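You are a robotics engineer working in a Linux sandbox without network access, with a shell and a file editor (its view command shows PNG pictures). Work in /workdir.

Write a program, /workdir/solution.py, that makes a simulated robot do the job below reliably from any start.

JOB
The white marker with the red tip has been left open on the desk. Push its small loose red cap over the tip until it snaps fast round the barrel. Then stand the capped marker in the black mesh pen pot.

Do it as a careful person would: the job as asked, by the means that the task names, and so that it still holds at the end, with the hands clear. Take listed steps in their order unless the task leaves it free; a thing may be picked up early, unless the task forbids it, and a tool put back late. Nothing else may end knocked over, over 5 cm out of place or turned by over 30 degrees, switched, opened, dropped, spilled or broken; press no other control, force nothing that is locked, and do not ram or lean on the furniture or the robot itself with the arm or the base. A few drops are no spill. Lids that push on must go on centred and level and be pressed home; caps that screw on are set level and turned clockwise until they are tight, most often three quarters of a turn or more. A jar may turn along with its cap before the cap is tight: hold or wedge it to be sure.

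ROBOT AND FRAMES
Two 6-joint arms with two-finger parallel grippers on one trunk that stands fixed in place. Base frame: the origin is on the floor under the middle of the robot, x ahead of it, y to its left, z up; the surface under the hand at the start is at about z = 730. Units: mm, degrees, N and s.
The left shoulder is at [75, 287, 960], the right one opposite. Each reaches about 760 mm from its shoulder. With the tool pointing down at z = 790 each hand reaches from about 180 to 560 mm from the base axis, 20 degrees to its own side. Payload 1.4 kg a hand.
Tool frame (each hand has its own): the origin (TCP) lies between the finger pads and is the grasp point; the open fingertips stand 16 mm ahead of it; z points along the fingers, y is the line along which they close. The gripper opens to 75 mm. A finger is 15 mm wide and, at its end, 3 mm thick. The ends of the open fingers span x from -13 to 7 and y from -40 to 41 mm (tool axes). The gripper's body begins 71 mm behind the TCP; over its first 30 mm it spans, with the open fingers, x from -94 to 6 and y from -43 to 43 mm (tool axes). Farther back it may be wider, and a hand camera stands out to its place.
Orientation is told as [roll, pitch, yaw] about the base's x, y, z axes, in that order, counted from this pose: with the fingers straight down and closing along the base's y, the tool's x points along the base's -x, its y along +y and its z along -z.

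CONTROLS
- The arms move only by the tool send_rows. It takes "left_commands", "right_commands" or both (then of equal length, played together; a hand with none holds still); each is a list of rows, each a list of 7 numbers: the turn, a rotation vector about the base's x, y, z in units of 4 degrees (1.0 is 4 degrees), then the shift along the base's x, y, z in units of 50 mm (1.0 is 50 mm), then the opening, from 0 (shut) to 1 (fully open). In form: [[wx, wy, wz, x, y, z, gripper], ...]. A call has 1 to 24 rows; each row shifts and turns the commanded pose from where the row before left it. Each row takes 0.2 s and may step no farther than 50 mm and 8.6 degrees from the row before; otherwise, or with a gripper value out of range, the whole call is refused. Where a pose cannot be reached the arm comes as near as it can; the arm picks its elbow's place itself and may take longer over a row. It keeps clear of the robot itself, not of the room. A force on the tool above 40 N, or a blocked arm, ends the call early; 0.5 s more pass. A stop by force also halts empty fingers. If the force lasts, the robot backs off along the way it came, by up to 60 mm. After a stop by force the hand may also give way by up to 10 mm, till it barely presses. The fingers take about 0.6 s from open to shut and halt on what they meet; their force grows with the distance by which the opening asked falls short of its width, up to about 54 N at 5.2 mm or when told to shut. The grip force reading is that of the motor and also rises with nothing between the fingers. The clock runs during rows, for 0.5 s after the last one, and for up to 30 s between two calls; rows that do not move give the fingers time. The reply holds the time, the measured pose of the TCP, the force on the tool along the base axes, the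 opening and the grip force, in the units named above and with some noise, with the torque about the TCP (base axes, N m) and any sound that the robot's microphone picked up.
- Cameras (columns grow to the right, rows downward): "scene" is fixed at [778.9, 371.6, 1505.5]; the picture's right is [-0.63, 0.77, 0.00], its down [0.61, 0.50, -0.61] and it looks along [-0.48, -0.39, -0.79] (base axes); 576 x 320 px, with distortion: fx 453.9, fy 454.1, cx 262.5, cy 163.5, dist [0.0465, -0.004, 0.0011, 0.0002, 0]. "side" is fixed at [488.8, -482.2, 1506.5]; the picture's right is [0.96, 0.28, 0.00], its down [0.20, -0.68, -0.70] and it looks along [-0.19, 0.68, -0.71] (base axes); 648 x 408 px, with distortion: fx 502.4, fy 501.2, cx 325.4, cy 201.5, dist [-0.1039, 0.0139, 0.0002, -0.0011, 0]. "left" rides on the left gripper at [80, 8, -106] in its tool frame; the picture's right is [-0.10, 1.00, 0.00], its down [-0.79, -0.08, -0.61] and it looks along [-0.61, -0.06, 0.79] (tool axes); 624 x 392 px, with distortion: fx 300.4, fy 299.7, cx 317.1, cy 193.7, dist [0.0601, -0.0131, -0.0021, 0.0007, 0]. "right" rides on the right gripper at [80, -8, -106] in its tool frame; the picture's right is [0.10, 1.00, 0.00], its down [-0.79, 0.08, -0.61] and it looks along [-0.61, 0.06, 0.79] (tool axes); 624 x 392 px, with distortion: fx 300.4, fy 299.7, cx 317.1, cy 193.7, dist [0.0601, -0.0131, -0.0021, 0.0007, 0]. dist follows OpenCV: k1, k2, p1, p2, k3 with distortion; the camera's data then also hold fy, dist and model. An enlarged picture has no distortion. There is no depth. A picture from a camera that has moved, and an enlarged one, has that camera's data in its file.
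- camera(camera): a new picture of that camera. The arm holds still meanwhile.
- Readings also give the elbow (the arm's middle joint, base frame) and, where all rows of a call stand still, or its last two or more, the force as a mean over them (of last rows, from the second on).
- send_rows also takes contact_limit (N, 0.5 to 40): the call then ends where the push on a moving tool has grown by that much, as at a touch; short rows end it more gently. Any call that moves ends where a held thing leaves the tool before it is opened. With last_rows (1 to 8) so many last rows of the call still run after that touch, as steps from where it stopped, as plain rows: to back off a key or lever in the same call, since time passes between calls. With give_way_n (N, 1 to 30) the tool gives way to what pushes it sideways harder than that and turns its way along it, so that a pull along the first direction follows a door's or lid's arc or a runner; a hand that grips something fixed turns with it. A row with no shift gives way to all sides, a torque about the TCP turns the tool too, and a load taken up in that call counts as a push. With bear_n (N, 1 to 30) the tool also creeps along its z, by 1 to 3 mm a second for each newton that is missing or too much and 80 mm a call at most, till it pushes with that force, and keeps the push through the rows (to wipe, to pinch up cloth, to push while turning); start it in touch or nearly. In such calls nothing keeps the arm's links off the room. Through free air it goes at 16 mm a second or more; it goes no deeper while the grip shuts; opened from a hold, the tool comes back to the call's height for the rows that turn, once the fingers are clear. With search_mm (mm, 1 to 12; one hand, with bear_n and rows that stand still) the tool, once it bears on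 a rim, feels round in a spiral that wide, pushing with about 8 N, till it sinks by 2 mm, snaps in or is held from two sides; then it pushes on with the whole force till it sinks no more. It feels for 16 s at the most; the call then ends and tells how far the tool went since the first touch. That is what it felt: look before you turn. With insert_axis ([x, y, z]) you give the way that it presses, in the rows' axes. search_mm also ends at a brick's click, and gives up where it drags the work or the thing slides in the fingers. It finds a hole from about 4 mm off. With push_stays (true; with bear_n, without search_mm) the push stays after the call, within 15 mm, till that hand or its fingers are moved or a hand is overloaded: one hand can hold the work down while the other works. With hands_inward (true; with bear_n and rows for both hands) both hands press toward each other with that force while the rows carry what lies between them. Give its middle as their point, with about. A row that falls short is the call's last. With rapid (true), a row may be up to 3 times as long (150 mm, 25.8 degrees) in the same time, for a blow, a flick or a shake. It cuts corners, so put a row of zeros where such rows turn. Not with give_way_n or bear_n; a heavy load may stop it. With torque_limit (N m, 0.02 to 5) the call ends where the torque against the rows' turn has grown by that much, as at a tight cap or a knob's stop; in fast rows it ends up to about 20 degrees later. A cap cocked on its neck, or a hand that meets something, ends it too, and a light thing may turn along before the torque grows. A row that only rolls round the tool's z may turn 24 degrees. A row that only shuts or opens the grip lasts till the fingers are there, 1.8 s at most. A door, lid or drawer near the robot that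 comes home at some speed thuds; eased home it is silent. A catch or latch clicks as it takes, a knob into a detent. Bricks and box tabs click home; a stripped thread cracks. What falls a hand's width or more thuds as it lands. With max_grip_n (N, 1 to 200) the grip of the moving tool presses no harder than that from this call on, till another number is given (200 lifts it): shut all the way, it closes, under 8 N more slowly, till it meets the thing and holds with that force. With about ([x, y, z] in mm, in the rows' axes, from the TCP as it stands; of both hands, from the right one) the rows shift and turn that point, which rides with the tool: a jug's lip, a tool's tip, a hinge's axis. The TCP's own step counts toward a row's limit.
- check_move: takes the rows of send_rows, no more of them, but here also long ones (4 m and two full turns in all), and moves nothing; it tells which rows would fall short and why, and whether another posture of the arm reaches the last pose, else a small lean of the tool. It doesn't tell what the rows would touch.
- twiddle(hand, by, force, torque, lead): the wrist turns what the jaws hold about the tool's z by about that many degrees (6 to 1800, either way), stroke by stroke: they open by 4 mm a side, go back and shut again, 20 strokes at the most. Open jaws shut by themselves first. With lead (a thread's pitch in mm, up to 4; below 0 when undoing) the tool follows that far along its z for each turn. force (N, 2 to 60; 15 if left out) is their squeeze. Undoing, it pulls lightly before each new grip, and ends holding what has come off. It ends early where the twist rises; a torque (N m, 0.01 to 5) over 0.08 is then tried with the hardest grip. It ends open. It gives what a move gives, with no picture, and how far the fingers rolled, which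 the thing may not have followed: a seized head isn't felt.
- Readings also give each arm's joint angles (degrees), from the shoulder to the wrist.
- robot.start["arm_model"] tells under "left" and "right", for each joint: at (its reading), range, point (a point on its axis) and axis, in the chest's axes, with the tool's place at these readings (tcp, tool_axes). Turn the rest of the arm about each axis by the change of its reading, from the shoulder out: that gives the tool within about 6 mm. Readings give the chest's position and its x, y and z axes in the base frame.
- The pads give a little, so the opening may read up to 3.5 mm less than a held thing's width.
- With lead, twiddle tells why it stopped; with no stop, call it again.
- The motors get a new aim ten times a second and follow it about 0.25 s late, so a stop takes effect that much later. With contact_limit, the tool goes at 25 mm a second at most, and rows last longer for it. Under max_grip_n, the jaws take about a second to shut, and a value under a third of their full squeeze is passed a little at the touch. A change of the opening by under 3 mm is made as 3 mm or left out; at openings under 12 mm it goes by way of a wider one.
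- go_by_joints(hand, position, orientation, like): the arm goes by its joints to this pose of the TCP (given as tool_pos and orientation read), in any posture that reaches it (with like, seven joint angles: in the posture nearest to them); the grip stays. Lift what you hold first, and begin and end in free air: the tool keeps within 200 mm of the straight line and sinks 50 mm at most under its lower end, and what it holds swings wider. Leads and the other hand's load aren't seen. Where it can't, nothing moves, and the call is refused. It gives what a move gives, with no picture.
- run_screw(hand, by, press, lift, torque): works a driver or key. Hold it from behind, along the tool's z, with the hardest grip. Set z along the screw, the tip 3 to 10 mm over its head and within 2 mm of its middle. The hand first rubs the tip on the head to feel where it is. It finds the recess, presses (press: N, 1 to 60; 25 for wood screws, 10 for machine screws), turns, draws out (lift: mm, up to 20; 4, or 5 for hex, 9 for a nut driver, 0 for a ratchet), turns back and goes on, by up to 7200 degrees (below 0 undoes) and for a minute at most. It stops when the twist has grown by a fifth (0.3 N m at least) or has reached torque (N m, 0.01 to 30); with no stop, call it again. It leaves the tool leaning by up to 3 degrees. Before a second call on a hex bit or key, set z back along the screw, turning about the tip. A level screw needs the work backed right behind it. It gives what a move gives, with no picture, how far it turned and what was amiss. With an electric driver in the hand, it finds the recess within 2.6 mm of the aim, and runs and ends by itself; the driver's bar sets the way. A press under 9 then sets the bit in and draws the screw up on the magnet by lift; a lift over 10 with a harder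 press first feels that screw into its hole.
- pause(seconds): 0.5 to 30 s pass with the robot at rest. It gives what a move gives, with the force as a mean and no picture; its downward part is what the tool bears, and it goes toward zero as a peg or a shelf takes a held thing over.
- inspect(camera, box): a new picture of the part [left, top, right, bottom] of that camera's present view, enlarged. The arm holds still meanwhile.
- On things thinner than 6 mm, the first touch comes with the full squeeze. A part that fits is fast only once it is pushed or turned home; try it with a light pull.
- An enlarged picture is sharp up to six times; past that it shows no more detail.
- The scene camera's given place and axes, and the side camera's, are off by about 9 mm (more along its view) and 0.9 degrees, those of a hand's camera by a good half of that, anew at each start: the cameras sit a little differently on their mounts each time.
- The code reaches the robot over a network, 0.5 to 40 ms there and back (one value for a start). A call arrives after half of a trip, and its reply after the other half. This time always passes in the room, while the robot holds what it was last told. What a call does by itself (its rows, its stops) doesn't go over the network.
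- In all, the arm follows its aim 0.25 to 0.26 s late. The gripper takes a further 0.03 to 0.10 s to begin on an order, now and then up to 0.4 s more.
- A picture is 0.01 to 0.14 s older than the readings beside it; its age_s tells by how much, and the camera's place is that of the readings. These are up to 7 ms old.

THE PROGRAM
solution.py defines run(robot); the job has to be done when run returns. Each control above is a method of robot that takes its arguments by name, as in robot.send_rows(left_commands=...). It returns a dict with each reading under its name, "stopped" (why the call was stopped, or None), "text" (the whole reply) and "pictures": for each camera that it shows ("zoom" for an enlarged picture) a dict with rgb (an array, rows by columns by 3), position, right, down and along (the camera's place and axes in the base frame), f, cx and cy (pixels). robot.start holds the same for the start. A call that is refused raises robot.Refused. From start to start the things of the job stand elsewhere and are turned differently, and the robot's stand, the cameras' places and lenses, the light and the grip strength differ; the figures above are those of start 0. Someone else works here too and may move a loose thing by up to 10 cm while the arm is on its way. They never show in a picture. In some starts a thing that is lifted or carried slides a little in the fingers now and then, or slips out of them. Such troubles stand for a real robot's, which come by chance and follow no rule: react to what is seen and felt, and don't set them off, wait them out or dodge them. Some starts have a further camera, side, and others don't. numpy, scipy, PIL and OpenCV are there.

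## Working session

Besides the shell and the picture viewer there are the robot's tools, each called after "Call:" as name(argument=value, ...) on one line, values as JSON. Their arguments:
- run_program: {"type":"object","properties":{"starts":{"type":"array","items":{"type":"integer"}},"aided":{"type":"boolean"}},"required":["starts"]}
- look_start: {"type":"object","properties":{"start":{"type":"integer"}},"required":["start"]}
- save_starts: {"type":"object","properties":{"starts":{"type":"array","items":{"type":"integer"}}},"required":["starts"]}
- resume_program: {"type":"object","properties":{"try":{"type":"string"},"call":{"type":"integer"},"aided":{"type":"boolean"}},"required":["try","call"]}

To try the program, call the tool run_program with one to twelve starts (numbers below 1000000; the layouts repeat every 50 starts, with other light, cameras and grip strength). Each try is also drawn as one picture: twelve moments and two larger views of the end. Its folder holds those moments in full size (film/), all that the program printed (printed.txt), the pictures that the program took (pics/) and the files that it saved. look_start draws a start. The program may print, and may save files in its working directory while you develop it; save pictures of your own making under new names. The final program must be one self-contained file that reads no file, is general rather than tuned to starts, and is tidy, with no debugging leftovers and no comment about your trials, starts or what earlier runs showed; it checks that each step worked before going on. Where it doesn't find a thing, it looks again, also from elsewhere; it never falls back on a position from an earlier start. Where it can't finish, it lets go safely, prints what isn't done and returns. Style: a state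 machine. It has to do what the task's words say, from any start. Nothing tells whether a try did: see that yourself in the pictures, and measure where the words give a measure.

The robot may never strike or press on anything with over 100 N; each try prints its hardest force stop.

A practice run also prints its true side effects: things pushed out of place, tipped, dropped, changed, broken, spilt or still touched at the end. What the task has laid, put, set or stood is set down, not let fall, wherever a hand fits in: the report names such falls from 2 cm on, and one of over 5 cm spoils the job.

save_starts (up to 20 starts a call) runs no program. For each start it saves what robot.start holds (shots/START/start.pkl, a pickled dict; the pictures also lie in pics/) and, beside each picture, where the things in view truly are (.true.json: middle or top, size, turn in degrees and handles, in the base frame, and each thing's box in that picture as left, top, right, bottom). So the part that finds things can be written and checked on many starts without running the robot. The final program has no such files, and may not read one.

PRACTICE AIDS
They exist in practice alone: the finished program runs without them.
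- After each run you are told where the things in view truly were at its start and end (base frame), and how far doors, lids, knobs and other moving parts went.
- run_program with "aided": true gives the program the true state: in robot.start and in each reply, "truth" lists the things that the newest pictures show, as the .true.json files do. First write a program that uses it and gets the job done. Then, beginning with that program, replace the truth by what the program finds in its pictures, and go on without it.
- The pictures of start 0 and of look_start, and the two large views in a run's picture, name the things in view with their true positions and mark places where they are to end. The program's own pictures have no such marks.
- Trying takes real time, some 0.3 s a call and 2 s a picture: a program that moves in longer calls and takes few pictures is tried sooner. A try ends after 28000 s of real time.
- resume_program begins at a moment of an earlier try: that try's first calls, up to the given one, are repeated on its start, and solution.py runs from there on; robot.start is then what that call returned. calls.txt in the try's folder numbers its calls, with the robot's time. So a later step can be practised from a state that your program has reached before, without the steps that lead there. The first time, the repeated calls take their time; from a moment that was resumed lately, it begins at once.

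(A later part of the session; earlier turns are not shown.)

```bash
cd /workdir && cat src/a_geo.py src/c_arm.py
```

```text
"""Cap the open marker and stand it in the mesh pen pot.

The right hand takes the cap and the left hand the marker.  Both hand cameras
guide the cap onto the tip.  The left hand then lays the capped marker down,
takes it again by the cap and, watched by the right hand's camera, stands it in
the pot.  The arms' readings are only roughly true, so every fine move is made
from a fresh picture, relative to the fingers or to the other part.

Units are mm, degrees and N.  A pose is a 4 x 4 matrix in the base frame.
"""
import contextlib
import copy
import itertools
import math
from dataclasses import dataclass

import cv2
import numpy as np
from scipy.ndimage import map_coordinates
from scipy.spatial.transform import Rotation
import pickle, time  #dbg

X_AXIS, Y_AXIS, UP = np.eye(3)
DESK = 730.0                      # height of the desk top
CLEAR = DESK + 116.0              # hands and loads cross the desk above this
WORK_AREA = ((150.0, 900.0), (-500.0, 560.0))


# ---------------------------------------------------------------- geometry

def unit(v):
    return np.asarray(v, float) / np.linalg.norm(v)


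def turn(vector):
    """The rotation matrix of a rotation vector in degrees."""
    return cv2.Rodrigues(np.radians(np.asarray(vector, float)))[0]


def turn_of(matrix):
    return Rotation.from_matrix(matrix).as_rotvec(degrees=True)


def angle_about(axis, a, b):
    """The turn about the axis that brings a over b."""
    return math.degrees(math.atan2(np.linalg.det([axis, a, b]), a @ b - (a @ axis) * (b @ axis)))


def angle_between(a, b):
    return math.degrees(math.acos(np.clip(unit(a) @ unit(b), -1, 1)))


def across(v, axis):
    """The part of v that is square to the axis."""
    return v - axis * (v @ axis)


def heading(azimuth, elevation=0.0):
    a, e = math.radians(azimuth), math.radians(elevation)
    return np.array([math.cos(a) * math.cos(e), math.sin(a) * math.cos(e), math.sin(e)])


def frame(z, y):
    """Axes with the given z, and with y as near as possible to the given one."""
    z = unit(z)
    y = unit(across(np.asarray(y, float), z))
    return np.column_stack([np.cross(y, z), y, z])


def pose(position, axes):
    result = np.eye(4)
    result[:3, :3], result[:3, 3] = axes, position
    return result


def place(by, points):
    return np.asarray(points, float) @ by[:3, :3].T + by[:3, 3]


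def inverse(t):
    return pose(-t[:3, :3].T @ t[:3, 3], t[:3, :3].T)


def shifted(t, shift):
    return pose(t[:3, 3] + shift, t[:3, :3])


def swing(pivot, rotation, shift=0.0):
    """The motion that turns about a pivot and then shifts."""
    return pose(pivot - rotation @ pivot + shift, rotation)


def between(a, b, share):
    """The pose a share of the way from a to b."""
    return swing(a[:3, 3], turn(turn_of(b[:3, :3] @ a[:3, :3].T) * share), (b - a)[:3, 3] * share) @ a


def distance(a, b):
    return float(np.linalg.norm(a[:3, 3] - b[:3, 3]))


def twist(a, b):
    return float(np.linalg.norm(turn_of(a[:3, :3] @ b[:3, :3].T)))


def paced(way, pace):
    """Poses along a way (a function of the share gone), at most pace mm apart, easing in and out."""
    marks = [way(share) for share in np.linspace(0, 1, 9)]
    effort = 8 * max(max(distance(a, b) / pace, twist(a, b) / 7.0) for a, b in zip(marks, marks[1:]))
    count = math.ceil(1.5 * max(effort, 0.1))
    return [way(t * t * (3 - 2 * t)) for t in np.arange(1, count + 1) / count]


def straight(a, b, pace):
    return paced(lambda share: between(a, b, share), pace)


# ------------------------------------------------------------------ shapes

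RED, WHITE, BLACK = "red", "white", "black"


def rings(*profile):
    """Points on a solid of revolution about z, from (z, radius) pairs."""
    a = np.linspace(0, 2 * np.pi, 48, endpoint=False)
    return np.vstack([np.column_stack([r * np.cos(a), r * np.sin(a), z + 0 * a]) for z, r in profile])


@dataclass(frozen=True, eq=False)
class Shape:
    """A thing as convex parts (points, colour), and the middle of its striking colour."""
    name: str
    parts: tuple
    middle: tuple

    def points(self, colour=None):
        return np.vstack([p for p, c in self.parts if colour in (None, c)])


# The marker's origin is its shoulder and the cap's is its mouth, with z towards
# the tip and the closed end, so the two frames coincide when the cap is home.
RADIUS, BARREL_LENGTH, TIP_LENGTH, CAP_LENGTH = 9.05, 94.3, 32.7, 40.0
BARREL = (rings((0, RADIUS), (-BARREL_LENGTH, RADIUS)), WHITE)
NECK = (rings((0, 6.15), (14, 6.15), (22.8, 2.9)), RED)
NIB = (rings((22.8, 2.1), (28, 2.1), (TIP_LENGTH, 0.9)), RED)
SLEEVE = (rings((0, 9.1), (CAP_LENGTH - 0.3, 9.1), (CAP_LENGTH, 8.8)), RED)
CLIP = (np.array(list(itertools.product((8, 12.1), (-2, 2), (9, 37.8)))), RED)
MARKER = Shape("marker", (NECK, NIB, BARREL), (0, 0, 12))
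CAP = Shape("cap", (SLEEVE, CLIP), (0, 0, 20))
CAPPED = Shape("capped marker", (SLEEVE, CLIP, BARREL), (0, 0, 20))

# The pot's origin is the middle of its foot; of its mesh wall only the two solid bands have an outline.
POT_RADIUS, POT_HEIGHT, POT_FLOOR = 40.5, 97.0, 4.0
FOOT = (rings((1, POT_RADIUS), (9, POT_RADIUS)), BLACK)
RIM = (rings((POT_HEIGHT - 4.5, POT_RADIUS), (POT_HEIGHT, POT_RADIUS)), BLACK)
POT = Shape("pen pot", (FOOT, RIM), (0, 0, POT_HEIGHT / 2))

# A finger's outline as its hand's camera sees it: tool x, distance out from the pad, tool z.
FINGER = np.array([[7.5, 24.1, -54.2], [6.3, 7.65, -11.7], [5.7, 3.1, 16.6],
                   [4.8, 0.5, 16.6], [-7.7, 0.1, 14.1], [-41.3, 1.55, -26.4]])

PAD = np.array([-1.0, 0.0, 7.0])  # where the pads meet a round thing, in the tool frame

# Balls (tool x, y, z, radius) that cover a hand behind its fingertips, camera included.
HAND_BALLS = np.array([[-8, 0, -18, 20], [-22, 0, -48, 34], [-18, 26, -85, 27], [-18, -26, -85, 27],
                       [-70, 26, -85, 27], [-70, -26, -85, 27], [-44, 0, -125, 38], [-44, 0, -175, 48],
                       [20, 0, -130, 14], [50, 0, -125, 14], [88, 0, -116, 26]], float)
LINK_RADIUS = 45.0


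def finger_outline(gap, side):
    return np.column_stack([FINGER[:, 0], side * (gap / 2 + FINGER[:, 1]), FINGER[:, 2]])


@dataclass
class Body:
    """A shape at a pose, with how far (mm, degrees) that pose may be off."""
    shape: Shape
    pose: np.ndarray
    slack: tuple = (15.0, 4.0)
    fit: float = 0.0              # share of its coloured outline that lay on edges
    barrel_fit: float = 0.0       # the same for the white barrel

    @property
    def merit(self):
        return self.fit + 0.35 * self.barrel_fit

    @property
    def axis(self):
        return self.pose[:3, 2]

    @property
    def middle(self):
        return place(self.pose, self.shape.middle)

    @property
    def centre(self):
        along = self.shape.points()[:, 2]
        return self.at((along.min() + along.max()) / 2)

    @property
    def standing(self):
        return abs(self.axis[2]) > 0.7

    def at(self, z):
        return place(self.pose, (0, 0, z))

    def moved(self, motion, slack=None):
        return Body(self.shape, motion @ self.pose, slack or self.slack)

    def shifted(self, shift, slack=None):
        return self.moved(pose(shift, np.eye(3)), slack)

    def rolled(self, angle):
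        return self.moved(swing(self.middle, turn(self.axis * angle)))


# -------------------------------------------------------------------- arms

class Setback(Exception):
    """A step did not work; the job goes on from what is then seen and held."""


class Blocked(Setback):
    """A hand did not get to where it was sent."""


class Missing(Setback):
    """A thing cannot be found or reached."""


class Arm:
    """One arm: its kinematics, its latest readings and what it holds."""
    JOINTS = [0, 1, 3, 4, 5, 6]   # the readings have an idle third entry
    STIFFNESS = np.array([78.0, 78.0, 75.0, 9.5, 10.5, 10.0])  # N m per radian

    def __init__(self, name, start):
        self.name = name
        model = start["arm_model"][name]
        chest = pose(start["chest position"], np.transpose(start["chest axes"]))
        self.rest = np.array(model["at"], float)[self.JOINTS]
        self.limits = np.array(model["range"], float)[self.JOINTS]
        self.limits[2, 0] = 34.0  # a straighter elbow is hard to steer
        self.points = place(chest, np.array(model["point"])[self.JOINTS])
        self.axes = np.array([unit(chest[:3, :3] @ model["axis"][j]) for j in self.JOINTS])
        self.rest_pose = chest @ pose(model["tcp"], Rotation.from_matrix(np.transpose(model["tool_axes"])).as_matrix())
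        roll_point, roll_axis = self.points[5], self.axes[5]
        self.wrist = roll_point + roll_axis * ((self.points[4] - roll_point) @ roll_axis)
        self.outward = unit(self.points[4] - self.wrist)
        self.side = math.copysign(1, self.points[0][1])
        self.read(start)
        self.opening = min(1.0, self.gap / 75)
        self.nominal_camera = inverse(self.pose) @ camera_pose(start["pictures"][name])
        self.camera = self.nominal_camera
        self.calibrated = False
        self.load = None          # the held body, in the tool frame
        self.taken = None         # the same, as it was first taken
        self.source = None        # the tool's pose at that time

    def read(self, reply):
        upright = Rotation.from_euler("xyz", reply[self.name + "_orientation"], degrees=True).as_matrix()
        self.pose = pose(reply[self.name + "_tool_pos"], upright @ np.diag([-1.0, 1.0, -1.0]))
        self.joints = np.array(reply[self.name + "_joint angles"], float)[self.JOINTS]
        self.gap = reply[self.name + "_finger_gap"]
        self.force = np.array(reply.get(self.name + "_mean force", reply[self.name + "_wrist_force"]), float)

    def held(self, slack=(2.0, 1.5)):
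        """The held body in the base frame."""
        return self.load.moved(self.pose, slack)

    def has_slid(self):
        """Whether the held body has moved far in the fingers since it was taken."""
        pad_now, pad_then = (place(inverse(body.pose), PAD) for body in (self.load, self.taken))
        return angle_between(self.load.axis, self.taken.axis) > 15 or abs(pad_now[2] - pad_then[2]) > 7 \
            or np.hypot(*pad_now[:2]) > 8

    def motion(self, joints):
        """How the link behind the first so many joints has moved from the rest posture."""
        motion = np.eye(4)
        for point, axis, angle, rest in zip(self.points, self.axes, joints, self.rest):
            motion = motion @ swing(point, turn(axis * (angle - rest)))
        return motion

    def forward(self, joints):
        return self.motion(joints) @ self.rest_pose

    def solve(self, goal, straightest=0.0):
        """The joint angles for a tool pose, limits aside; a pose too far off is come as near as the elbow may."""
        base, shoulder, elbow, bend = self.points[:4]
        pitch_axis, yaw_axis, roll_axis = self.axes[1], self.axes[4], self.axes[5]
        motion = goal @ inverse(self.rest_pose)
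        first = angle_about(self.axes[0], self.wrist - base, place(motion, self.wrist) - base)
        motion = swing(base, turn(-first * self.axes[0])) @ motion
        pointing = motion[:3, :3] @ roll_axis
        pitch = angle_about(pitch_axis, roll_axis, pointing)
        pitched = turn(pitch * pitch_axis)
        yaw = angle_about(yaw_axis, roll_axis, pitched.T @ pointing)
        rolled = (pitched @ turn(yaw * yaw_axis)).T @ motion[:3, :3]
        roll = angle_about(roll_axis, yaw_axis, rolled @ yaw_axis)
        span = place(motion, self.wrist) - pitched @ (self.wrist - bend) - shoulder
        upper, lower = elbow - shoulder, bend - elbow
        cosine = (span @ span - upper @ upper - lower @ lower) / (2 * np.linalg.norm(upper) * np.linalg.norm(lower))
        bent = angle_about(pitch_axis, upper, lower)
        third = math.copysign(math.degrees(math.acos(np.clip(cosine, -1, 1))), bent) - bent
        third = max(third, straightest - self.rest[2])
        second = angle_about(pitch_axis, upper + turn(third * pitch_axis) @ lower, span)
        joints = self.rest + [first, second, third, pitch - second - third, yaw, roll]
        middle = self.limits.mean(1)
        return (joints - middle + 180) % 360 - 180 + middle

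    def ease(self, goal):
        """Degrees left to the nearest joint limit; negative out of reach."""
        joints = self.solve(goal)
        return float(min((joints - self.limits[:, 0]).min(), (self.limits[:, 1] - joints).min()))

    def posture(self, tool):
        """The joint angles that come nearest to a tool pose and keep off the limits."""
        low, high = (self.limits + (4, -4)).T
        return np.clip(self.solve(tool, low[2]), low, high)

    def within_limits(self, tool):
        """The tool turned, and if need be drawn in, as far as it takes to keep the joints off their limits."""
        for _ in range(3):
            tool = pose(tool[:3, 3], self.forward(self.posture(tool))[:3, :3])
        return self.forward(self.posture(tool))

    def pressing(self, tool, point, force):
        """The command under which the soft joints keep the tool where it is, with a force at a point."""
        joints = self.solve(tool)
        torques = []
        for k in range(6):
            link = self.motion(joints[:k])
            torques.append(link[:3, :3] @ self.axes[k] @ np.cross(point - place(link, self.points[k]), force) / 1000)
        return self.forward(joints + np.degrees(torques / self.STIFFNESS))

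    def bearing(self, point):
        """The azimuth of a point from the arm's base."""
        return angle_about(UP, X_AXIS, point - self.points[0])

    def reaching(self, point, tilt=0.0):
        """The tool at a point with a plain wrist, its fingers leaning outwards by tilt."""
        bearing = self.bearing(point)
        return pose(point, frame(heading(bearing, tilt - 90), heading(bearing + 90)))

    def lifted(self, tool):
        """The tool, straight up as far as it takes to be above the things on the desk."""
        return self.within_limits(shifted(tool, UP * max(0.0, CLEAR - self.lowest(tool))))

    def route(self, goal):
        """Poses that lead, the joints' way, over the things on the desk to a place above the goal."""
        first, last = (self.posture(self.lifted(tool)) for tool in (self.pose, goal))

        def way(share):
            joints = first + (last - first) * share
            for _ in range(2):
                tool = self.forward(joints)
                reach = np.linalg.norm((tool[:3, 3] - self.points[0])[:2])
                joints[1] -= math.degrees(max(0.0, CLEAR - self.lowest(tool)) / reach)
            return self.forward(joints)

        return paced(way, 28.0)

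    def balls(self, tool):
        """Balls (x, y, z, radius) that cover the hand, the wrist and the forearm at a tool pose."""
        joints, (elbow, bend) = self.solve(tool), self.points[2:4]
        forearm = place(self.motion(joints[:3]), np.linspace(elbow, bend, 6))
        motor = place(self.motion(joints[:4]), [self.wrist + self.outward * d for d in (35, 70)])
        centres = np.vstack([place(tool, HAND_BALLS[:, :3]), forearm, motor])
        return np.column_stack([centres, np.append(HAND_BALLS[:, 3], [LINK_RADIUS] * 8)])

    def lowest(self, tool):
        """The height of the lowest point of the hand and its load at a tool pose."""
        heights = [DESK + room_to_desk(tool), place(tool, (0, 0, 17))[2]]
        if self.load:
            heights.append(place(tool @ self.load.pose, self.load.shape.points())[:, 2].min())
        return min(heights)


def room_between(a, b):
    """The free distance between the balls of two arms, fingertips aside."""
    free = np.linalg.norm(a[:, None, :3] - b[:, :3], axis=2) - a[:, 3:] - b[:, 3]
    free[0, 0] = np.inf
    return float(free.min())


def room_to_pot(tool, pot):
    """The free distance between a hand and the pot."""
    if pot is None:
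        return 100.0
    balls = place(tool, HAND_BALLS[:, :3])
    beside = np.linalg.norm(balls[:, :2] - pot[:2], axis=1) - POT_RADIUS
    above = balls[:, 2] - DESK - POT_HEIGHT
    return float((np.hypot(beside.clip(0), above.clip(0)) - HAND_BALLS[:, 3]).min())


def room_to_desk(tool):
    """The free height under a hand, fingertips aside."""
    return float((place(tool, HAND_BALLS[:, :3])[:, 2] - HAND_BALLS[:, 3]).min() - DESK)


def room_to_trunk(tool):
    """The free distance between a hand and the beam that carries the arms."""
    balls = place(tool, HAND_BALLS[:, :3])
    return float((np.hypot((balls[:, 0] - 75).clip(0), (balls[:, 2] - 925).clip(0)) - HAND_BALLS[:, 3]).min())


class Rig:
    """Moves and pictures of the robot."""

    def __init__(self, robot):
        self.robot = robot
        self.left, self.right = Arm("left", robot.start), Arm("right", robot.start)
        self.arms = {"left": self.left, "right": self.right}
        self.lenses = robot.start["pictures"]
        self.fixed = [name for name in self.lenses if name not in self.arms]
        self.sounds = ""
        self.reply = robot.start  #dbg

    def other(self, arm):
        return self.right if arm is self.left else self.left

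    def take_in(self, reply):
        self.sounds += str(reply.get("heard", ""))
        lost = []
        for arm in self.arms.values():
            arm.read(reply)
            if arm.load and arm.gap < 12:
                lost.append(arm.load.shape.name)
                arm.load = None
        if reply["stopped"]: note("STOP", reply["stopped"])  #dbg
        extra = [t for t in reply["text"].split("\n") if not t.startswith(("left", "right", "chest", "t:", "stopped"))]  #dbg
        extra += [t for t in reply["text"].split("\n") if "out of reach" in t]  #dbg
        self.reply = reply  #dbg
        if extra: note("TEXT", extra)  #dbg
        if lost:
            raise Setback(f"the {lost[0]} slipped out of the fingers")
        if reply["stopped"]:
            raise Blocked(reply["stopped"])

    def play(self, paths):
        """Step each arm's command through its list of poses, the first being where it starts from."""
        rows = {arm.name + "_commands": [[*(turn_of(b[:3, :3] @ a[:3, :3].T) / 4).tolist(),
                                          *((b - a)[:3, 3] / 50).tolist(), arm.opening]
                                         for a, b in zip(poses, poses[1:])] for arm, poses in paths.items()}
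        for first in range(0, max(map(len, rows.values())), 24):
            self.take_in(self.robot.send_rows(**{key: part[first:first + 24] for key, part in rows.items()}))

    def follow(self, arm, poses):
        lead_in = straight(arm.pose, poses[0], 30.0)[:-1]
        self.play({arm: [arm.pose, *lead_in, *poses]})
        if distance(arm.pose, poses[-1]) > 22: note("SHORT", round(distance(arm.pose, poses[-1])), (arm.pose - poses[-1])[:3, 3].round(), arm.joints)  #dbg
        if distance(arm.pose, poses[-1]) > 40:
            raise Blocked(f"the {arm.name} arm fell short of its aim")

    def move(self, arm, goal, pace=18.0, within=None, corrections=4):
        """Go straight to a pose; with within, go on correcting until the reading is that near."""
        self.follow(arm, straight(arm.pose, goal, pace))
        misses = [round(distance(arm.pose, goal), 1)]  #dbg
        for gain in (1.0, 0.7, 0.6, 0.6)[:corrections if within else 0]:
            before, miss = arm.pose, distance(arm.pose, goal)
            if miss < within and twist(arm.pose, goal) < max(within, 0.8):
                break
            self.follow(arm, straight(arm.pose, between(arm.pose, goal, gain), pace))
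            misses.append(round(distance(arm.pose, goal), 1))  #dbg
            if misses[-1] > 8: note("MISSES", misses, arm.joints, arm.force)  #dbg
            if miss > 10 and distance(arm.pose, before) < 0.25 * gain * miss:
                raise Blocked(f"something holds the {arm.name} hand up")

    def rise(self, arm):
        """Lift the hand straight up until all of it is above the things on the desk."""
        if arm.lowest(arm.pose) < CLEAR - 6:
            self.move(arm, arm.lifted(arm.pose), within=7.0)

    def make_way(self, arm, poses):
        """Move a hand aside until it is clear of the other hand's poses."""
        swept = np.vstack([self.other(arm).balls(p) for p in poses])
        if room_between(arm.balls(arm.pose), swept) > 25:
            return
        aside = arm.lifted(arm.pose)
        while room_between(arm.balls(aside), swept) < 45:
            aside = shifted(aside, Y_AXIS * arm.side * 15)
        if arm.ease(aside) < 5:
            aside = arm.reaching(np.array([380.0, 300.0 * arm.side, 900.0]))
        self.rise(arm)
        self.follow(arm, arm.route(aside))

    def travel(self, arm, goal, then=(), within=None):
        """Go to a pose over the things on the desk, with the other hand clear of it and of later poses."""
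        route = arm.route(goal)
        self.make_way(self.other(arm), [*route, goal, *then])
        self.rise(arm)
        self.follow(arm, arm.route(goal))
        if within or distance(route[-1], goal) > 1:
            self.move(arm, goal, within=within)

    def grip(self, arm, gap):
        arm.opening = gap / 75
        self.play({arm: [arm.pose, arm.pose]})

    def view(self, name, picture):
        arm = self.arms.get(name)
        if arm is None:
            return View(picture, camera_pose(picture))
        view = View(picture, arm.pose @ arm.camera)
        view.mask_fingers(arm.pose, arm.gap)
        return view

    def look(self, name):
        return self.view(name, self.robot.camera(camera=name)["pictures"][name])

    def look_closely(self, name, points, margin):
        """An enlarged view of some points with a margin (mm) round them; None when they are out of sight."""
        lens, arm = self.lenses[name], self.arms.get(name)
        local = place(inverse(arm.pose @ arm.camera if arm else camera_pose(lens)), np.atleast_2d(points))
        if local[:, 2].min() < 30:
            return None
        size = np.array(lens["rgb"].shape[1::-1], float)
        pixels = local[:, :2] / local[:, 2:] * lens["f"] + (lens["cx"], lens["cy"])
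        margin *= lens["f"] / local[:, 2].mean()
        low, high = np.maximum(pixels.min(0) - margin, 0), np.minimum(pixels.max(0) + margin, size)
        if (high - low).min() < 8:
            return None
        half = size / 2 * np.clip(((high - low) / size).max(), 1 / 6, 1)
        centre = np.clip((low + high) / 2, half, size - half)
        box = np.rint([*(centre - half), *(centre + half)]).astype(int).tolist()
        return self.view(name, self.robot.inspect(camera=name, box=box)["pictures"]["zoom"])

    def calibrate(self, arm, picture):
        """Find where the hand's camera truly sits, from a picture of its open fingers."""
        camera, fit = camera_in_hand(View(picture, arm.nominal_camera), arm.gap)
        note("calib", arm.name, (camera[:3, 3] - arm.nominal_camera[:3, 3]).round(1), round(fit, 2))  #dbg
        if fit > 0.6:
            arm.camera, arm.calibrated = camera, True
```

```bash
cd /workdir && cat src/d_plan.py src/e_scout.py
```

```text
# ---------------------------------------------------------------- planning

DIP = 6.5                         # how far the fingertips reach below a lying thing's axis
OPENING = 40.0                    # gap of the fingers round a thing they do not hold
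MOST_LEAN = 38.0                  # of the fingers, with their tips at the desk
RUN_UP = 110.0                    # how far from the marker's shoulder the cap starts


@dataclass(frozen=True, eq=False)
class Grip:
    """A way to take a thing that rests on the desk."""
    station: float                # where the pads meet it, along its axis
    side: np.ndarray              # level direction from the thing to the hand's camera
    lean: float                   # how far the fingers point away from that side
    appeal: float = 1.0           # how well it suits the next step

    def tool(self, body):
        sin, cos = math.sin(math.radians(self.lean)), math.cos(math.radians(self.lean))
        if body.standing:
            up = body.axis * np.sign(body.axis[2])
            side, depth = unit(across(self.side, up)), 0.0
        else:
            up, side = unit(across(UP, body.axis)), body.axis * np.sign(body.axis @ self.side)
            depth = (((FINGER[:, 0] - PAD[0]) * sin + FINGER[:, 2] * cos).max() - DIP) / cos
        axes = frame(-up * cos - side * sin, np.cross(side, up))
        return pose(body.at(self.station) - axes @ (PAD[0], 0, depth), axes)

    def hover(self, body, height):
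        """The tool above its grip, drawn back as far as the camera needs to see the thing well."""
        tool = shifted(self.tool(body), UP * height)
        off_centre = place(inverse(tool), body.middle)[0] - 10
        return shifted(tool, unit(across(self.side, UP)) * max(0.0, off_centre) * height / 120)


def comfort(arm, tool, pot):
    """Room of a tool pose to the joints' limits, the pot and the trunk: 1 is ample, below 0 too little."""
    ease = arm.ease(tool)
    if ease < 5:
        return (ease - 5) / 15 - 3 * (ease < 0)
    return min(1.0, (ease - 5) / 15, (room_to_pot(tool, pot) - 10) / 30, room_to_trunk(tool) / 20)


def working_grips(body):
    """The grips from which the job can go on, the preferred ones first."""
    if body.shape is MARKER:
        leans = {0: 1.0, -10: 1.0, 10: 0.9, -20: 0.9, -30: 0.8, 15: 0.5}
        return [Grip(-15.5, body.axis, lean, appeal) for lean, appeal in leans.items()]
    if body.shape is CAPPED:
        leans = {-20: 1.0, -30: 0.9, -10: 0.6, 0: 0.3}
        return [Grip(25, -body.axis, lean, appeal) for lean, appeal in leans.items()]
    if not body.standing:
        return [Grip(26, -body.axis, lean) for lean in (-35, -30)]
    if body.axis[2] < 0:
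        return []
    clip = angle_about(UP, X_AXIS, body.pose[:3, 0])
    return [Grip(30, heading(clip + half + off), lean)
            for off in (0, -15, 15, -30, 30, -90, 90) for lean in (20, 30, 10) for half in (0, 180)]


def handling_grips(body, leans=(0, 15, -15, 30, -30)):
    """Grips that are good enough to move a thing elsewhere."""
    if body.standing:
        return [Grip(20 + 10 * body.axis[2], heading(a), 25) for a in range(0, 360, 20)]
    station = {MARKER: -35, CAP: 20, CAPPED: -27}[body.shape]
    return [Grip(station, body.axis * end, lean) for lean in leans for end in (1, -1)]


def best_grip(arm, body, grips, pot):
    """The most comfortable of some grips, as (comfort, grip)."""
    def rate(grip):
        return grip.appeal * min(comfort(arm, grip.tool(body), pot), comfort(arm, grip.hover(body, 120), pot))
    return max(((rate(grip), grip) for grip in grips), key=lambda entry: entry[0], default=(-1.0, None))


def meeting(left, right, home, pot, shunned):
    """Tool poses of both hands with the cap home on the marker, where the cameras look from two sides."""
    def ways(arm, spot, push, axis):
        for roll in range(0, 360, 15):
            tool = pose(spot, turn(axis * roll) @ frame(axis, UP)) @ inverse(arm.load.pose)
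            rating = comfort(arm, tool, pot)
            if rating > 0 and arm is right:
                rating = min(rating, comfort(arm, shifted(tool, axis * RUN_UP), pot))
            if rating > 0 and arm.lowest(tool) > DESK + 80:
                pressed = arm.pressing(tool, spot, axis * push)
                rating = min(rating, (arm.ease(pressed) - 3) / 10)
                eye = unit(across(place(tool, arm.camera[:3, 3]) - spot, axis))
                if rating > 0:
                    yield rating, tool, eye, arm.balls(tool), arm.balls(pressed)

    best = (0.0, None, None)
    for offset in ((50, -15, 125), (50, -15, 150), (0, -40, 150), (60, -70, 170)):
        spot = np.append(home[:2], DESK) + offset
        for azimuth, elevation in itertools.product(range(165, 300, 15), (30, 15, 45)):
            axis = heading(azimuth, elevation)
            lefts = list(ways(left, spot, 15.0, axis))
            appeal = 0.4 ** sum(angle_between(axis, other) < 25 for other in shunned)
            for a, b in itertools.product(lefts, ways(right, spot, -15.0, axis) if lefts else ()):
                rating = appeal * min(a[0], b[0]) * (1 - (a[2] @ b[2]) ** 2)
                if rating > best[0]:
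                    rating *= min(1.0, (room_between(a[3], b[3]) - 10) / 20, (room_between(a[4], b[4]) + 20) / 25)
                    best = max(best, (rating, a[1], b[1]), key=lambda entry: entry[0])
        if best[0] > 0.75:
            break
    note("meeting", round(best[0], 2), spot.round(), None if best[1] is None else ((best[1] @ left.load.pose)[:3, 2].round(2), left.solve(best[1]).round(), right.solve(best[2]).round(), round(room_between(left.balls(best[1]), right.balls(best[2])))))  #dbg
    return best[1:]


def standing_off(tool, axis):
    """The right tool's pose for a first look at the tip; aside, too, if the cap points out of the camera's view."""
    aside = across(-tool[:3, 2], axis)
    return shifted(tool, axis * 75 + aside * 200 * max(0.0, np.linalg.norm(aside) - 0.5))


def holding(load, centre, axis, closing):
    """The tool pose that gives a load's centre and axis, with the fingers closing along a direction."""
    axes = frame(axis, closing) @ frame(load.axis, Y_AXIS).T
    return pose(centre - axes @ load.centre, axes)


def clear_of_desk(load, tool):
    """A tool pose for setting down, leaning no farther than the desk leaves room for the hand."""
    excess = angle_between(tool[:3, 2], -UP) - MOST_LEAN
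    if excess <= 0:
        return tool
    eased = swing(tool[:3, 3], turn(unit(np.cross(tool[:3, 2], -UP)) * excess)) @ tool
    before, after = (place(t @ load.pose, load.shape.points())[:, 2].min() for t in (tool, eased))
    return shifted(eased, UP * (before - after))


def laying(arm, taker, spot, pot):
    """The tool pose that lays a load near a spot so that it is then easy to take in a working grip."""
    def rate(tool):
        laid = arm.load.moved(tool)
        beside_pot = np.linalg.norm(place(laid.pose, laid.shape.points())[:, :2] - pot[:2], axis=1).min()
        rating = min(comfort(arm, clear_of_desk(arm.load, tool), pot), comfort(arm, shifted(tool, UP * 110), pot),
                     (beside_pot - POT_RADIUS - 20) / 20)
        return min(rating, max(0.0, best_grip(taker, laid, working_grips(laid), pot)[0]))

    side = math.copysign(1, arm.load.axis[0])
    tools = [holding(arm.load, spot + unit(across(spot - pot, UP)) * away, heading(a), heading(a - 90) * side)
             for away in (0, 30) for a in range(0, 360, 5)]
    note("laying", round(max(map(rate, tools)), 2))  #dbg
    return max(tools, key=rate)


def standing_in(arm, pot):
    """The tool pose that stands the held marker on the pot's floor."""
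    def option(slant, swerve):
        azimuth = arm.bearing(pot) + swerve
        axis = heading(azimuth, 90 - slant)
        centre = pot + UP * (POT_FLOOR + 35) + axis * ((BARREL_LENGTH + CAP_LENGTH) / 2 - 35)
        tool = holding(arm.load, centre, axis, heading(azimuth + 90))
        rating = min(comfort(arm, shifted(tool, UP * lift), None) for lift in (0, POT_HEIGHT + 30))
        return min(rating, room_to_desk(tool) / 40) - abs(slant) / 40 - abs(arm.solve(tool)[4] - 90) / 100, tool

    options = itertools.product((0, 5, -5, 10, -10), (0, 10, -10, 20, -20, 30, -30, 45, -45))
    rating, tool = max((option(*pair) for pair in options), key=lambda entry: entry[0])
    if rating < -0.4:
        raise Missing("the pot is out of reach")
    return tool


def viewpoint(arm, pot, reach, height, swerve, pan, pitch):
    """The tool pose whose camera is at a reach and height from the pot and looks past it by pan and pitch."""
    azimuth = arm.bearing(pot) + swerve
    eye = pot + UP * height - heading(azimuth) * reach
    along = heading(azimuth + pan, pitch - math.degrees(math.atan2(height - POT_HEIGHT / 2, reach)))
    return pose(eye, frame(along, UP)) @ inverse(arm.camera)


def peeking(arm, pot, upright, shunned):
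    """A tool pose, turned little from the upright one, whose camera sees the pot beside the held marker."""
    def option(reach, height, pan):
        tool = viewpoint(arm, pot, reach, height, -pan, pan, 14)
        rating = min(comfort(arm, tool, None), (arm.lowest(tool) - CLEAR + 15) / 10)
        tried = sum(distance(tool, other) < 50 for other in shunned)
        return rating - twist(tool, upright) / 100 - reach / 1000 - pan / 200 - 0.3 * tried, tool

    options = itertools.product((170, 210, 250, 290, 340), (260, 290, 320), (22, -22))
    return max((option(*triple) for triple in options), key=lambda entry: entry[0])[1]


def watching(arm, pot, clear_of, shunned):
    """A tool pose, clear of some balls, whose camera sees the pot between the fingers."""
    def option(reach, height, swerve):
        tool = viewpoint(arm, pot, reach, height, swerve, 0, 8)
        rating = min(comfort(arm, tool, None), (arm.lowest(tool) - CLEAR) / 10,
                     (room_between(arm.balls(tool), clear_of) - 25) / 25)
        tried = sum(distance(tool, other) < 80 for other in shunned)
        return rating - reach / 1000 - abs(height / reach - 0.9) - abs(swerve - 15) / 300 - 0.5 * tried, tool

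    options = itertools.product((280, 340, 400, 470, 550), (280, 330, 380, 430), (15, 0, 30, -15))
    return max((option(*triple) for triple in options), key=lambda entry: entry[0])[1]
# ----------------------------------------------------------------- finding

class Scout:
    """Finds and measures things through the cameras."""
    LOOKOUTS = ((290, 130, 1000), (400, 250, 980), (240, 330, 1020))

    def __init__(self, rig):
        self.rig = rig

    def search(self, shape, views):
        """A shape resting on the desk, from plain views and close looks at the likeliest spots; or None."""
        if shape is POT:
            return self.search_pot(views)
        leads = [(guesses(view, shape, spot, 8)[0][0], name, spot)
                 for name, view in views.items() for spot in red_spots(view)]
        for match, name, spot in sorted(leads, key=lambda lead: -lead[0])[:6]:
            view = self.rig.look_closely(name, spot, 45 if shape is CAP else 90) if match > 0.35 else None
            body = view and recognise(view, shape, spot)
            show("search", view, [body])  #dbg
            if body:
                return body
        return None

    def search_pot(self, views, near=None):
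        """The pot, anywhere or near a place; or None."""
        leads = [(match, name, spot) for name, view in views.items()
                 for error in ((0, -18, 18, -36, 36) if name in self.rig.arms else (0,))
                 for match, spot in pot_spots(view, DESK + error)
                 if near is None or np.linalg.norm(spot - near) < 160]
        for match, name, spot in sorted(leads, key=lambda lead: -lead[0])[:4]:
            pot = Body(POT, pose(spot, np.eye(3)), (25.0, 3.0))
            view = self.rig.look_closely(name, place(pot.pose, POT.points()), 30)
            if view:
                pot = settle_pot(view, pot)
                show("pot", view, [pot])  #dbg
                note("pot", name, round(match, 2), spot.round(), round(pot.fit, 2), pot.at(0).round(), pot.axis.round(2))  #dbg
                if pot.fit > 0.55 and abs(pot.at(0)[2] - DESK) < 55 and angle_between(pot.axis, UP) < 12:
                    return pot
        return None

    def sight_pot(self, name, near):
        return self.search_pot({name: self.rig.look(name)}, near)

    def sight_over_pot(self, pot, marker):
        """How far to the side of its reckoned place the right camera shows the end of the hanging marker.

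        The camera must not have moved since it saw the pot.  Gives no offset if the barrel does not stand out.
        """
        view = self.rig.look_closely("right", np.vstack([place(pot.pose, POT.points()), marker.at(0)]), 20)
        seen = pot.shifted(0.0, (4.0, 1.5))
        if view:
            track([view], [seen], (8, 6, 4, 3, 2, 2))
        note("still", round(seen.fit, 2), round(pot.fit, 2), (seen.middle - pot.middle).round(1))  #dbg
        if seen.fit < 0.7 * pot.fit or np.linalg.norm(seen.middle - pot.middle) > 8:
            raise Setback("the pot has moved")
        ray, end = unit(marker.centre - view.eye), marker.at(-BARREL_LENGTH)
        side = unit(np.cross(UP, ray))
        matches = {(shift, tilt): barrel_match(view, marker.moved(swing(end, turn(ray * tilt), side * shift)))
                   for shift in range(-36, 37) for tilt in np.arange(-9, 10, 1.5)}
        (shift, tilt), match = max(matches.items(), key=lambda entry: entry[1] - abs(entry[0][0]) / 250)
        show("over", view, [seen, marker.moved(swing(end, turn(ray * tilt), side * shift))])  #dbg
        note("over", round(match, 2), shift, tilt, (side * shift).round(1))  #dbg
        return side * shift * (match > 0.55)

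    def find(self, shape):
        """Search through all cameras as they stand, then with the empty hands at other places."""
        rig = self.rig
        for lookout in (None, *self.LOOKOUTS):
            for arm in rig.arms.values():
                if lookout and not arm.load:
                    rig.travel(arm, arm.reaching(np.array(lookout) * (1, arm.side, 1)))
            body = self.search(shape, {name: rig.look(name) for name in rig.lenses})
            if body:
                return body
        raise Missing(f"the {shape.name} is nowhere to be seen")

    def sight(self, arm, body, reach):
        """Where a thing is, from a close view of where it is thought to be; None if it is not there."""
        points = np.vstack([place(body.pose, body.shape.points(RED)), body.at(0 if body.shape is CAP else -20)])
        view = self.rig.look_closely(arm.name, points, reach + 10)
        if view is None:
            return None
        candidates = [body.shifted(0.0, (reach / 2, 3.0))]
        for room in (reach / 4, reach / 2, reach):
            slid = candidates[0].shifted(0.0)
            slide(view, slid, room)
            if all(distance(slid.pose, other.pose) > 1 for other in candidates):
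                candidates.append(slid)
        seen = max((settle_on(view, guess) for guess in candidates), key=lambda guess: guess.merit)
        show("sight", view, [seen])  #dbg
        note("sight", body.shape.name, round(seen.fit, 2), round(seen.barrel_fit, 2), "moved", (seen.middle - body.middle).round(1), round(angle_between(seen.axis, body.axis), 1), "in tool", place(inverse(arm.pose), seen.pose[:3, 3]).round(1), (arm.pose[:3, :3].T @ seen.axis).round(2))  #dbg
        return seen if seen.fit > 0.6 and angle_between(seen.axis, body.axis) < 15 else None

    def check_load(self, arm):
        """Measure anew how a held thing sits in the fingers."""
        held = arm.held()
        view = self.rig.look_closely(arm.name, place(held.pose, held.shape.points(RED)), 25)
        seen = settle_held(view, held, arm.pose)
        show("held", view, [seen])  #dbg
        note("held", held.shape.name, round(seen.fit, 2), round(seen.barrel_fit, 2), "moved", ((seen.middle - held.middle) @ arm.pose[:3, :3]).round(1), round(angle_between(seen.axis, held.axis), 1), "in tool", place(inverse(arm.pose), seen.pose[:3, 3]).round(1), (arm.pose[:3, :3].T @ seen.axis).round(2))  #dbg
        if seen.fit > 0.6:
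            arm.load = seen.moved(inverse(arm.pose))

    def sight_joint(self, marker):
        """The held marker and cap, as the right arm reckons, from the cameras of both hands; or None."""
        rig, left, right = self.rig, self.rig.left, self.rig.right
        own, cap = left.held((3.0, 2.0)), right.held()
        near = rig.look_closely("right", np.vstack([marker.at(-25), cap.at(CAP_LENGTH)]), 20)
        far = rig.look_closely("left", np.vstack([own.at(-15), own.at(55)]), 20)
        if near is None or far is None:
            return None
        track([far], [own])
        left.load = own.moved(inverse(left.pose))
        track([near], [marker, cap])
        note("  single", place(inverse(marker.pose), cap.at(0)).round(1), round(angle_between(marker.axis, cap.axis), 1), round(marker.fit, 2), round(cap.fit, 2), "own", round(own.fit, 2), left.load.at(0).round(1))  #dbg
        tries = []
        for error in (0, -6, 6, -12, 12, -18, 18, -24, 24):
            pair = [marker.shifted(unit(marker.middle - near.eye) * error), cap.shifted(0.0)]
            views = [near, far.seen_from(pair[0].pose @ inverse(own.pose) @ far.camera)]
            views[1].mask_fingers(right.pose, right.gap)
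            track(views, pair)
            pair[1] = with_best_clip(views[1], pair[1])
            track(views, pair, (6, 4, 3, 2, 2))
            tries.append((min(body.fit for body in pair), pair))
            if tries[-1][0] >= max(t[0] for t in tries): best_views = views  #dbg
            if tries[-1][0] > 0.8:
                break
        fit, pair = max(tries, key=lambda entry: entry[0])
        for view in best_views: show("joint", view, pair)  #dbg
        note("joint", place(inverse(pair[0].pose), pair[1].at(0)).round(1), round(angle_between(pair[0].axis, pair[1].axis), 1), [round(t[0], 2) for t in tries])  #dbg
        return pair if fit > 0.5 else None

    def stands_in_pot(self, name, near):
        """Whether a camera shows the pot with the cap above its rim, upright or leaning."""
        pot = self.sight_pot(name, near)
        if pot is None:
            return False
        upright = shifted(pot.pose, pot.axis * (POT_FLOOR + BARREL_LENGTH))
        view = self.rig.look_closely(name, place(upright, CAP.middle), 70)
        if view is None:
            return False
        leanings = [np.zeros(3), *(heading(a) * lean for a in range(0, 360, 45) for lean in (14, 28))]
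        caps = [Body(CAP, swing(pot.at(35), turn(lean)) @ upright, (10.0, 6.0)) for lean in leanings]
        matches = [slide(view, cap, 25) for cap in caps]
        cap = max((settle_on(view, caps[k]) for k in np.argsort(matches)[-4:]), key=lambda cap: cap.fit)
        offset = place(inverse(pot.pose), cap.middle)
        show("inpot", view, [cap])  #dbg
        note("in pot", name, round(cap.fit, 2), offset.round(), round(angle_between(cap.axis, UP)))  #dbg
        return cap.fit > 0.8 and np.hypot(*offset[:2]) < 55 and 100 < offset[2] < 130
```

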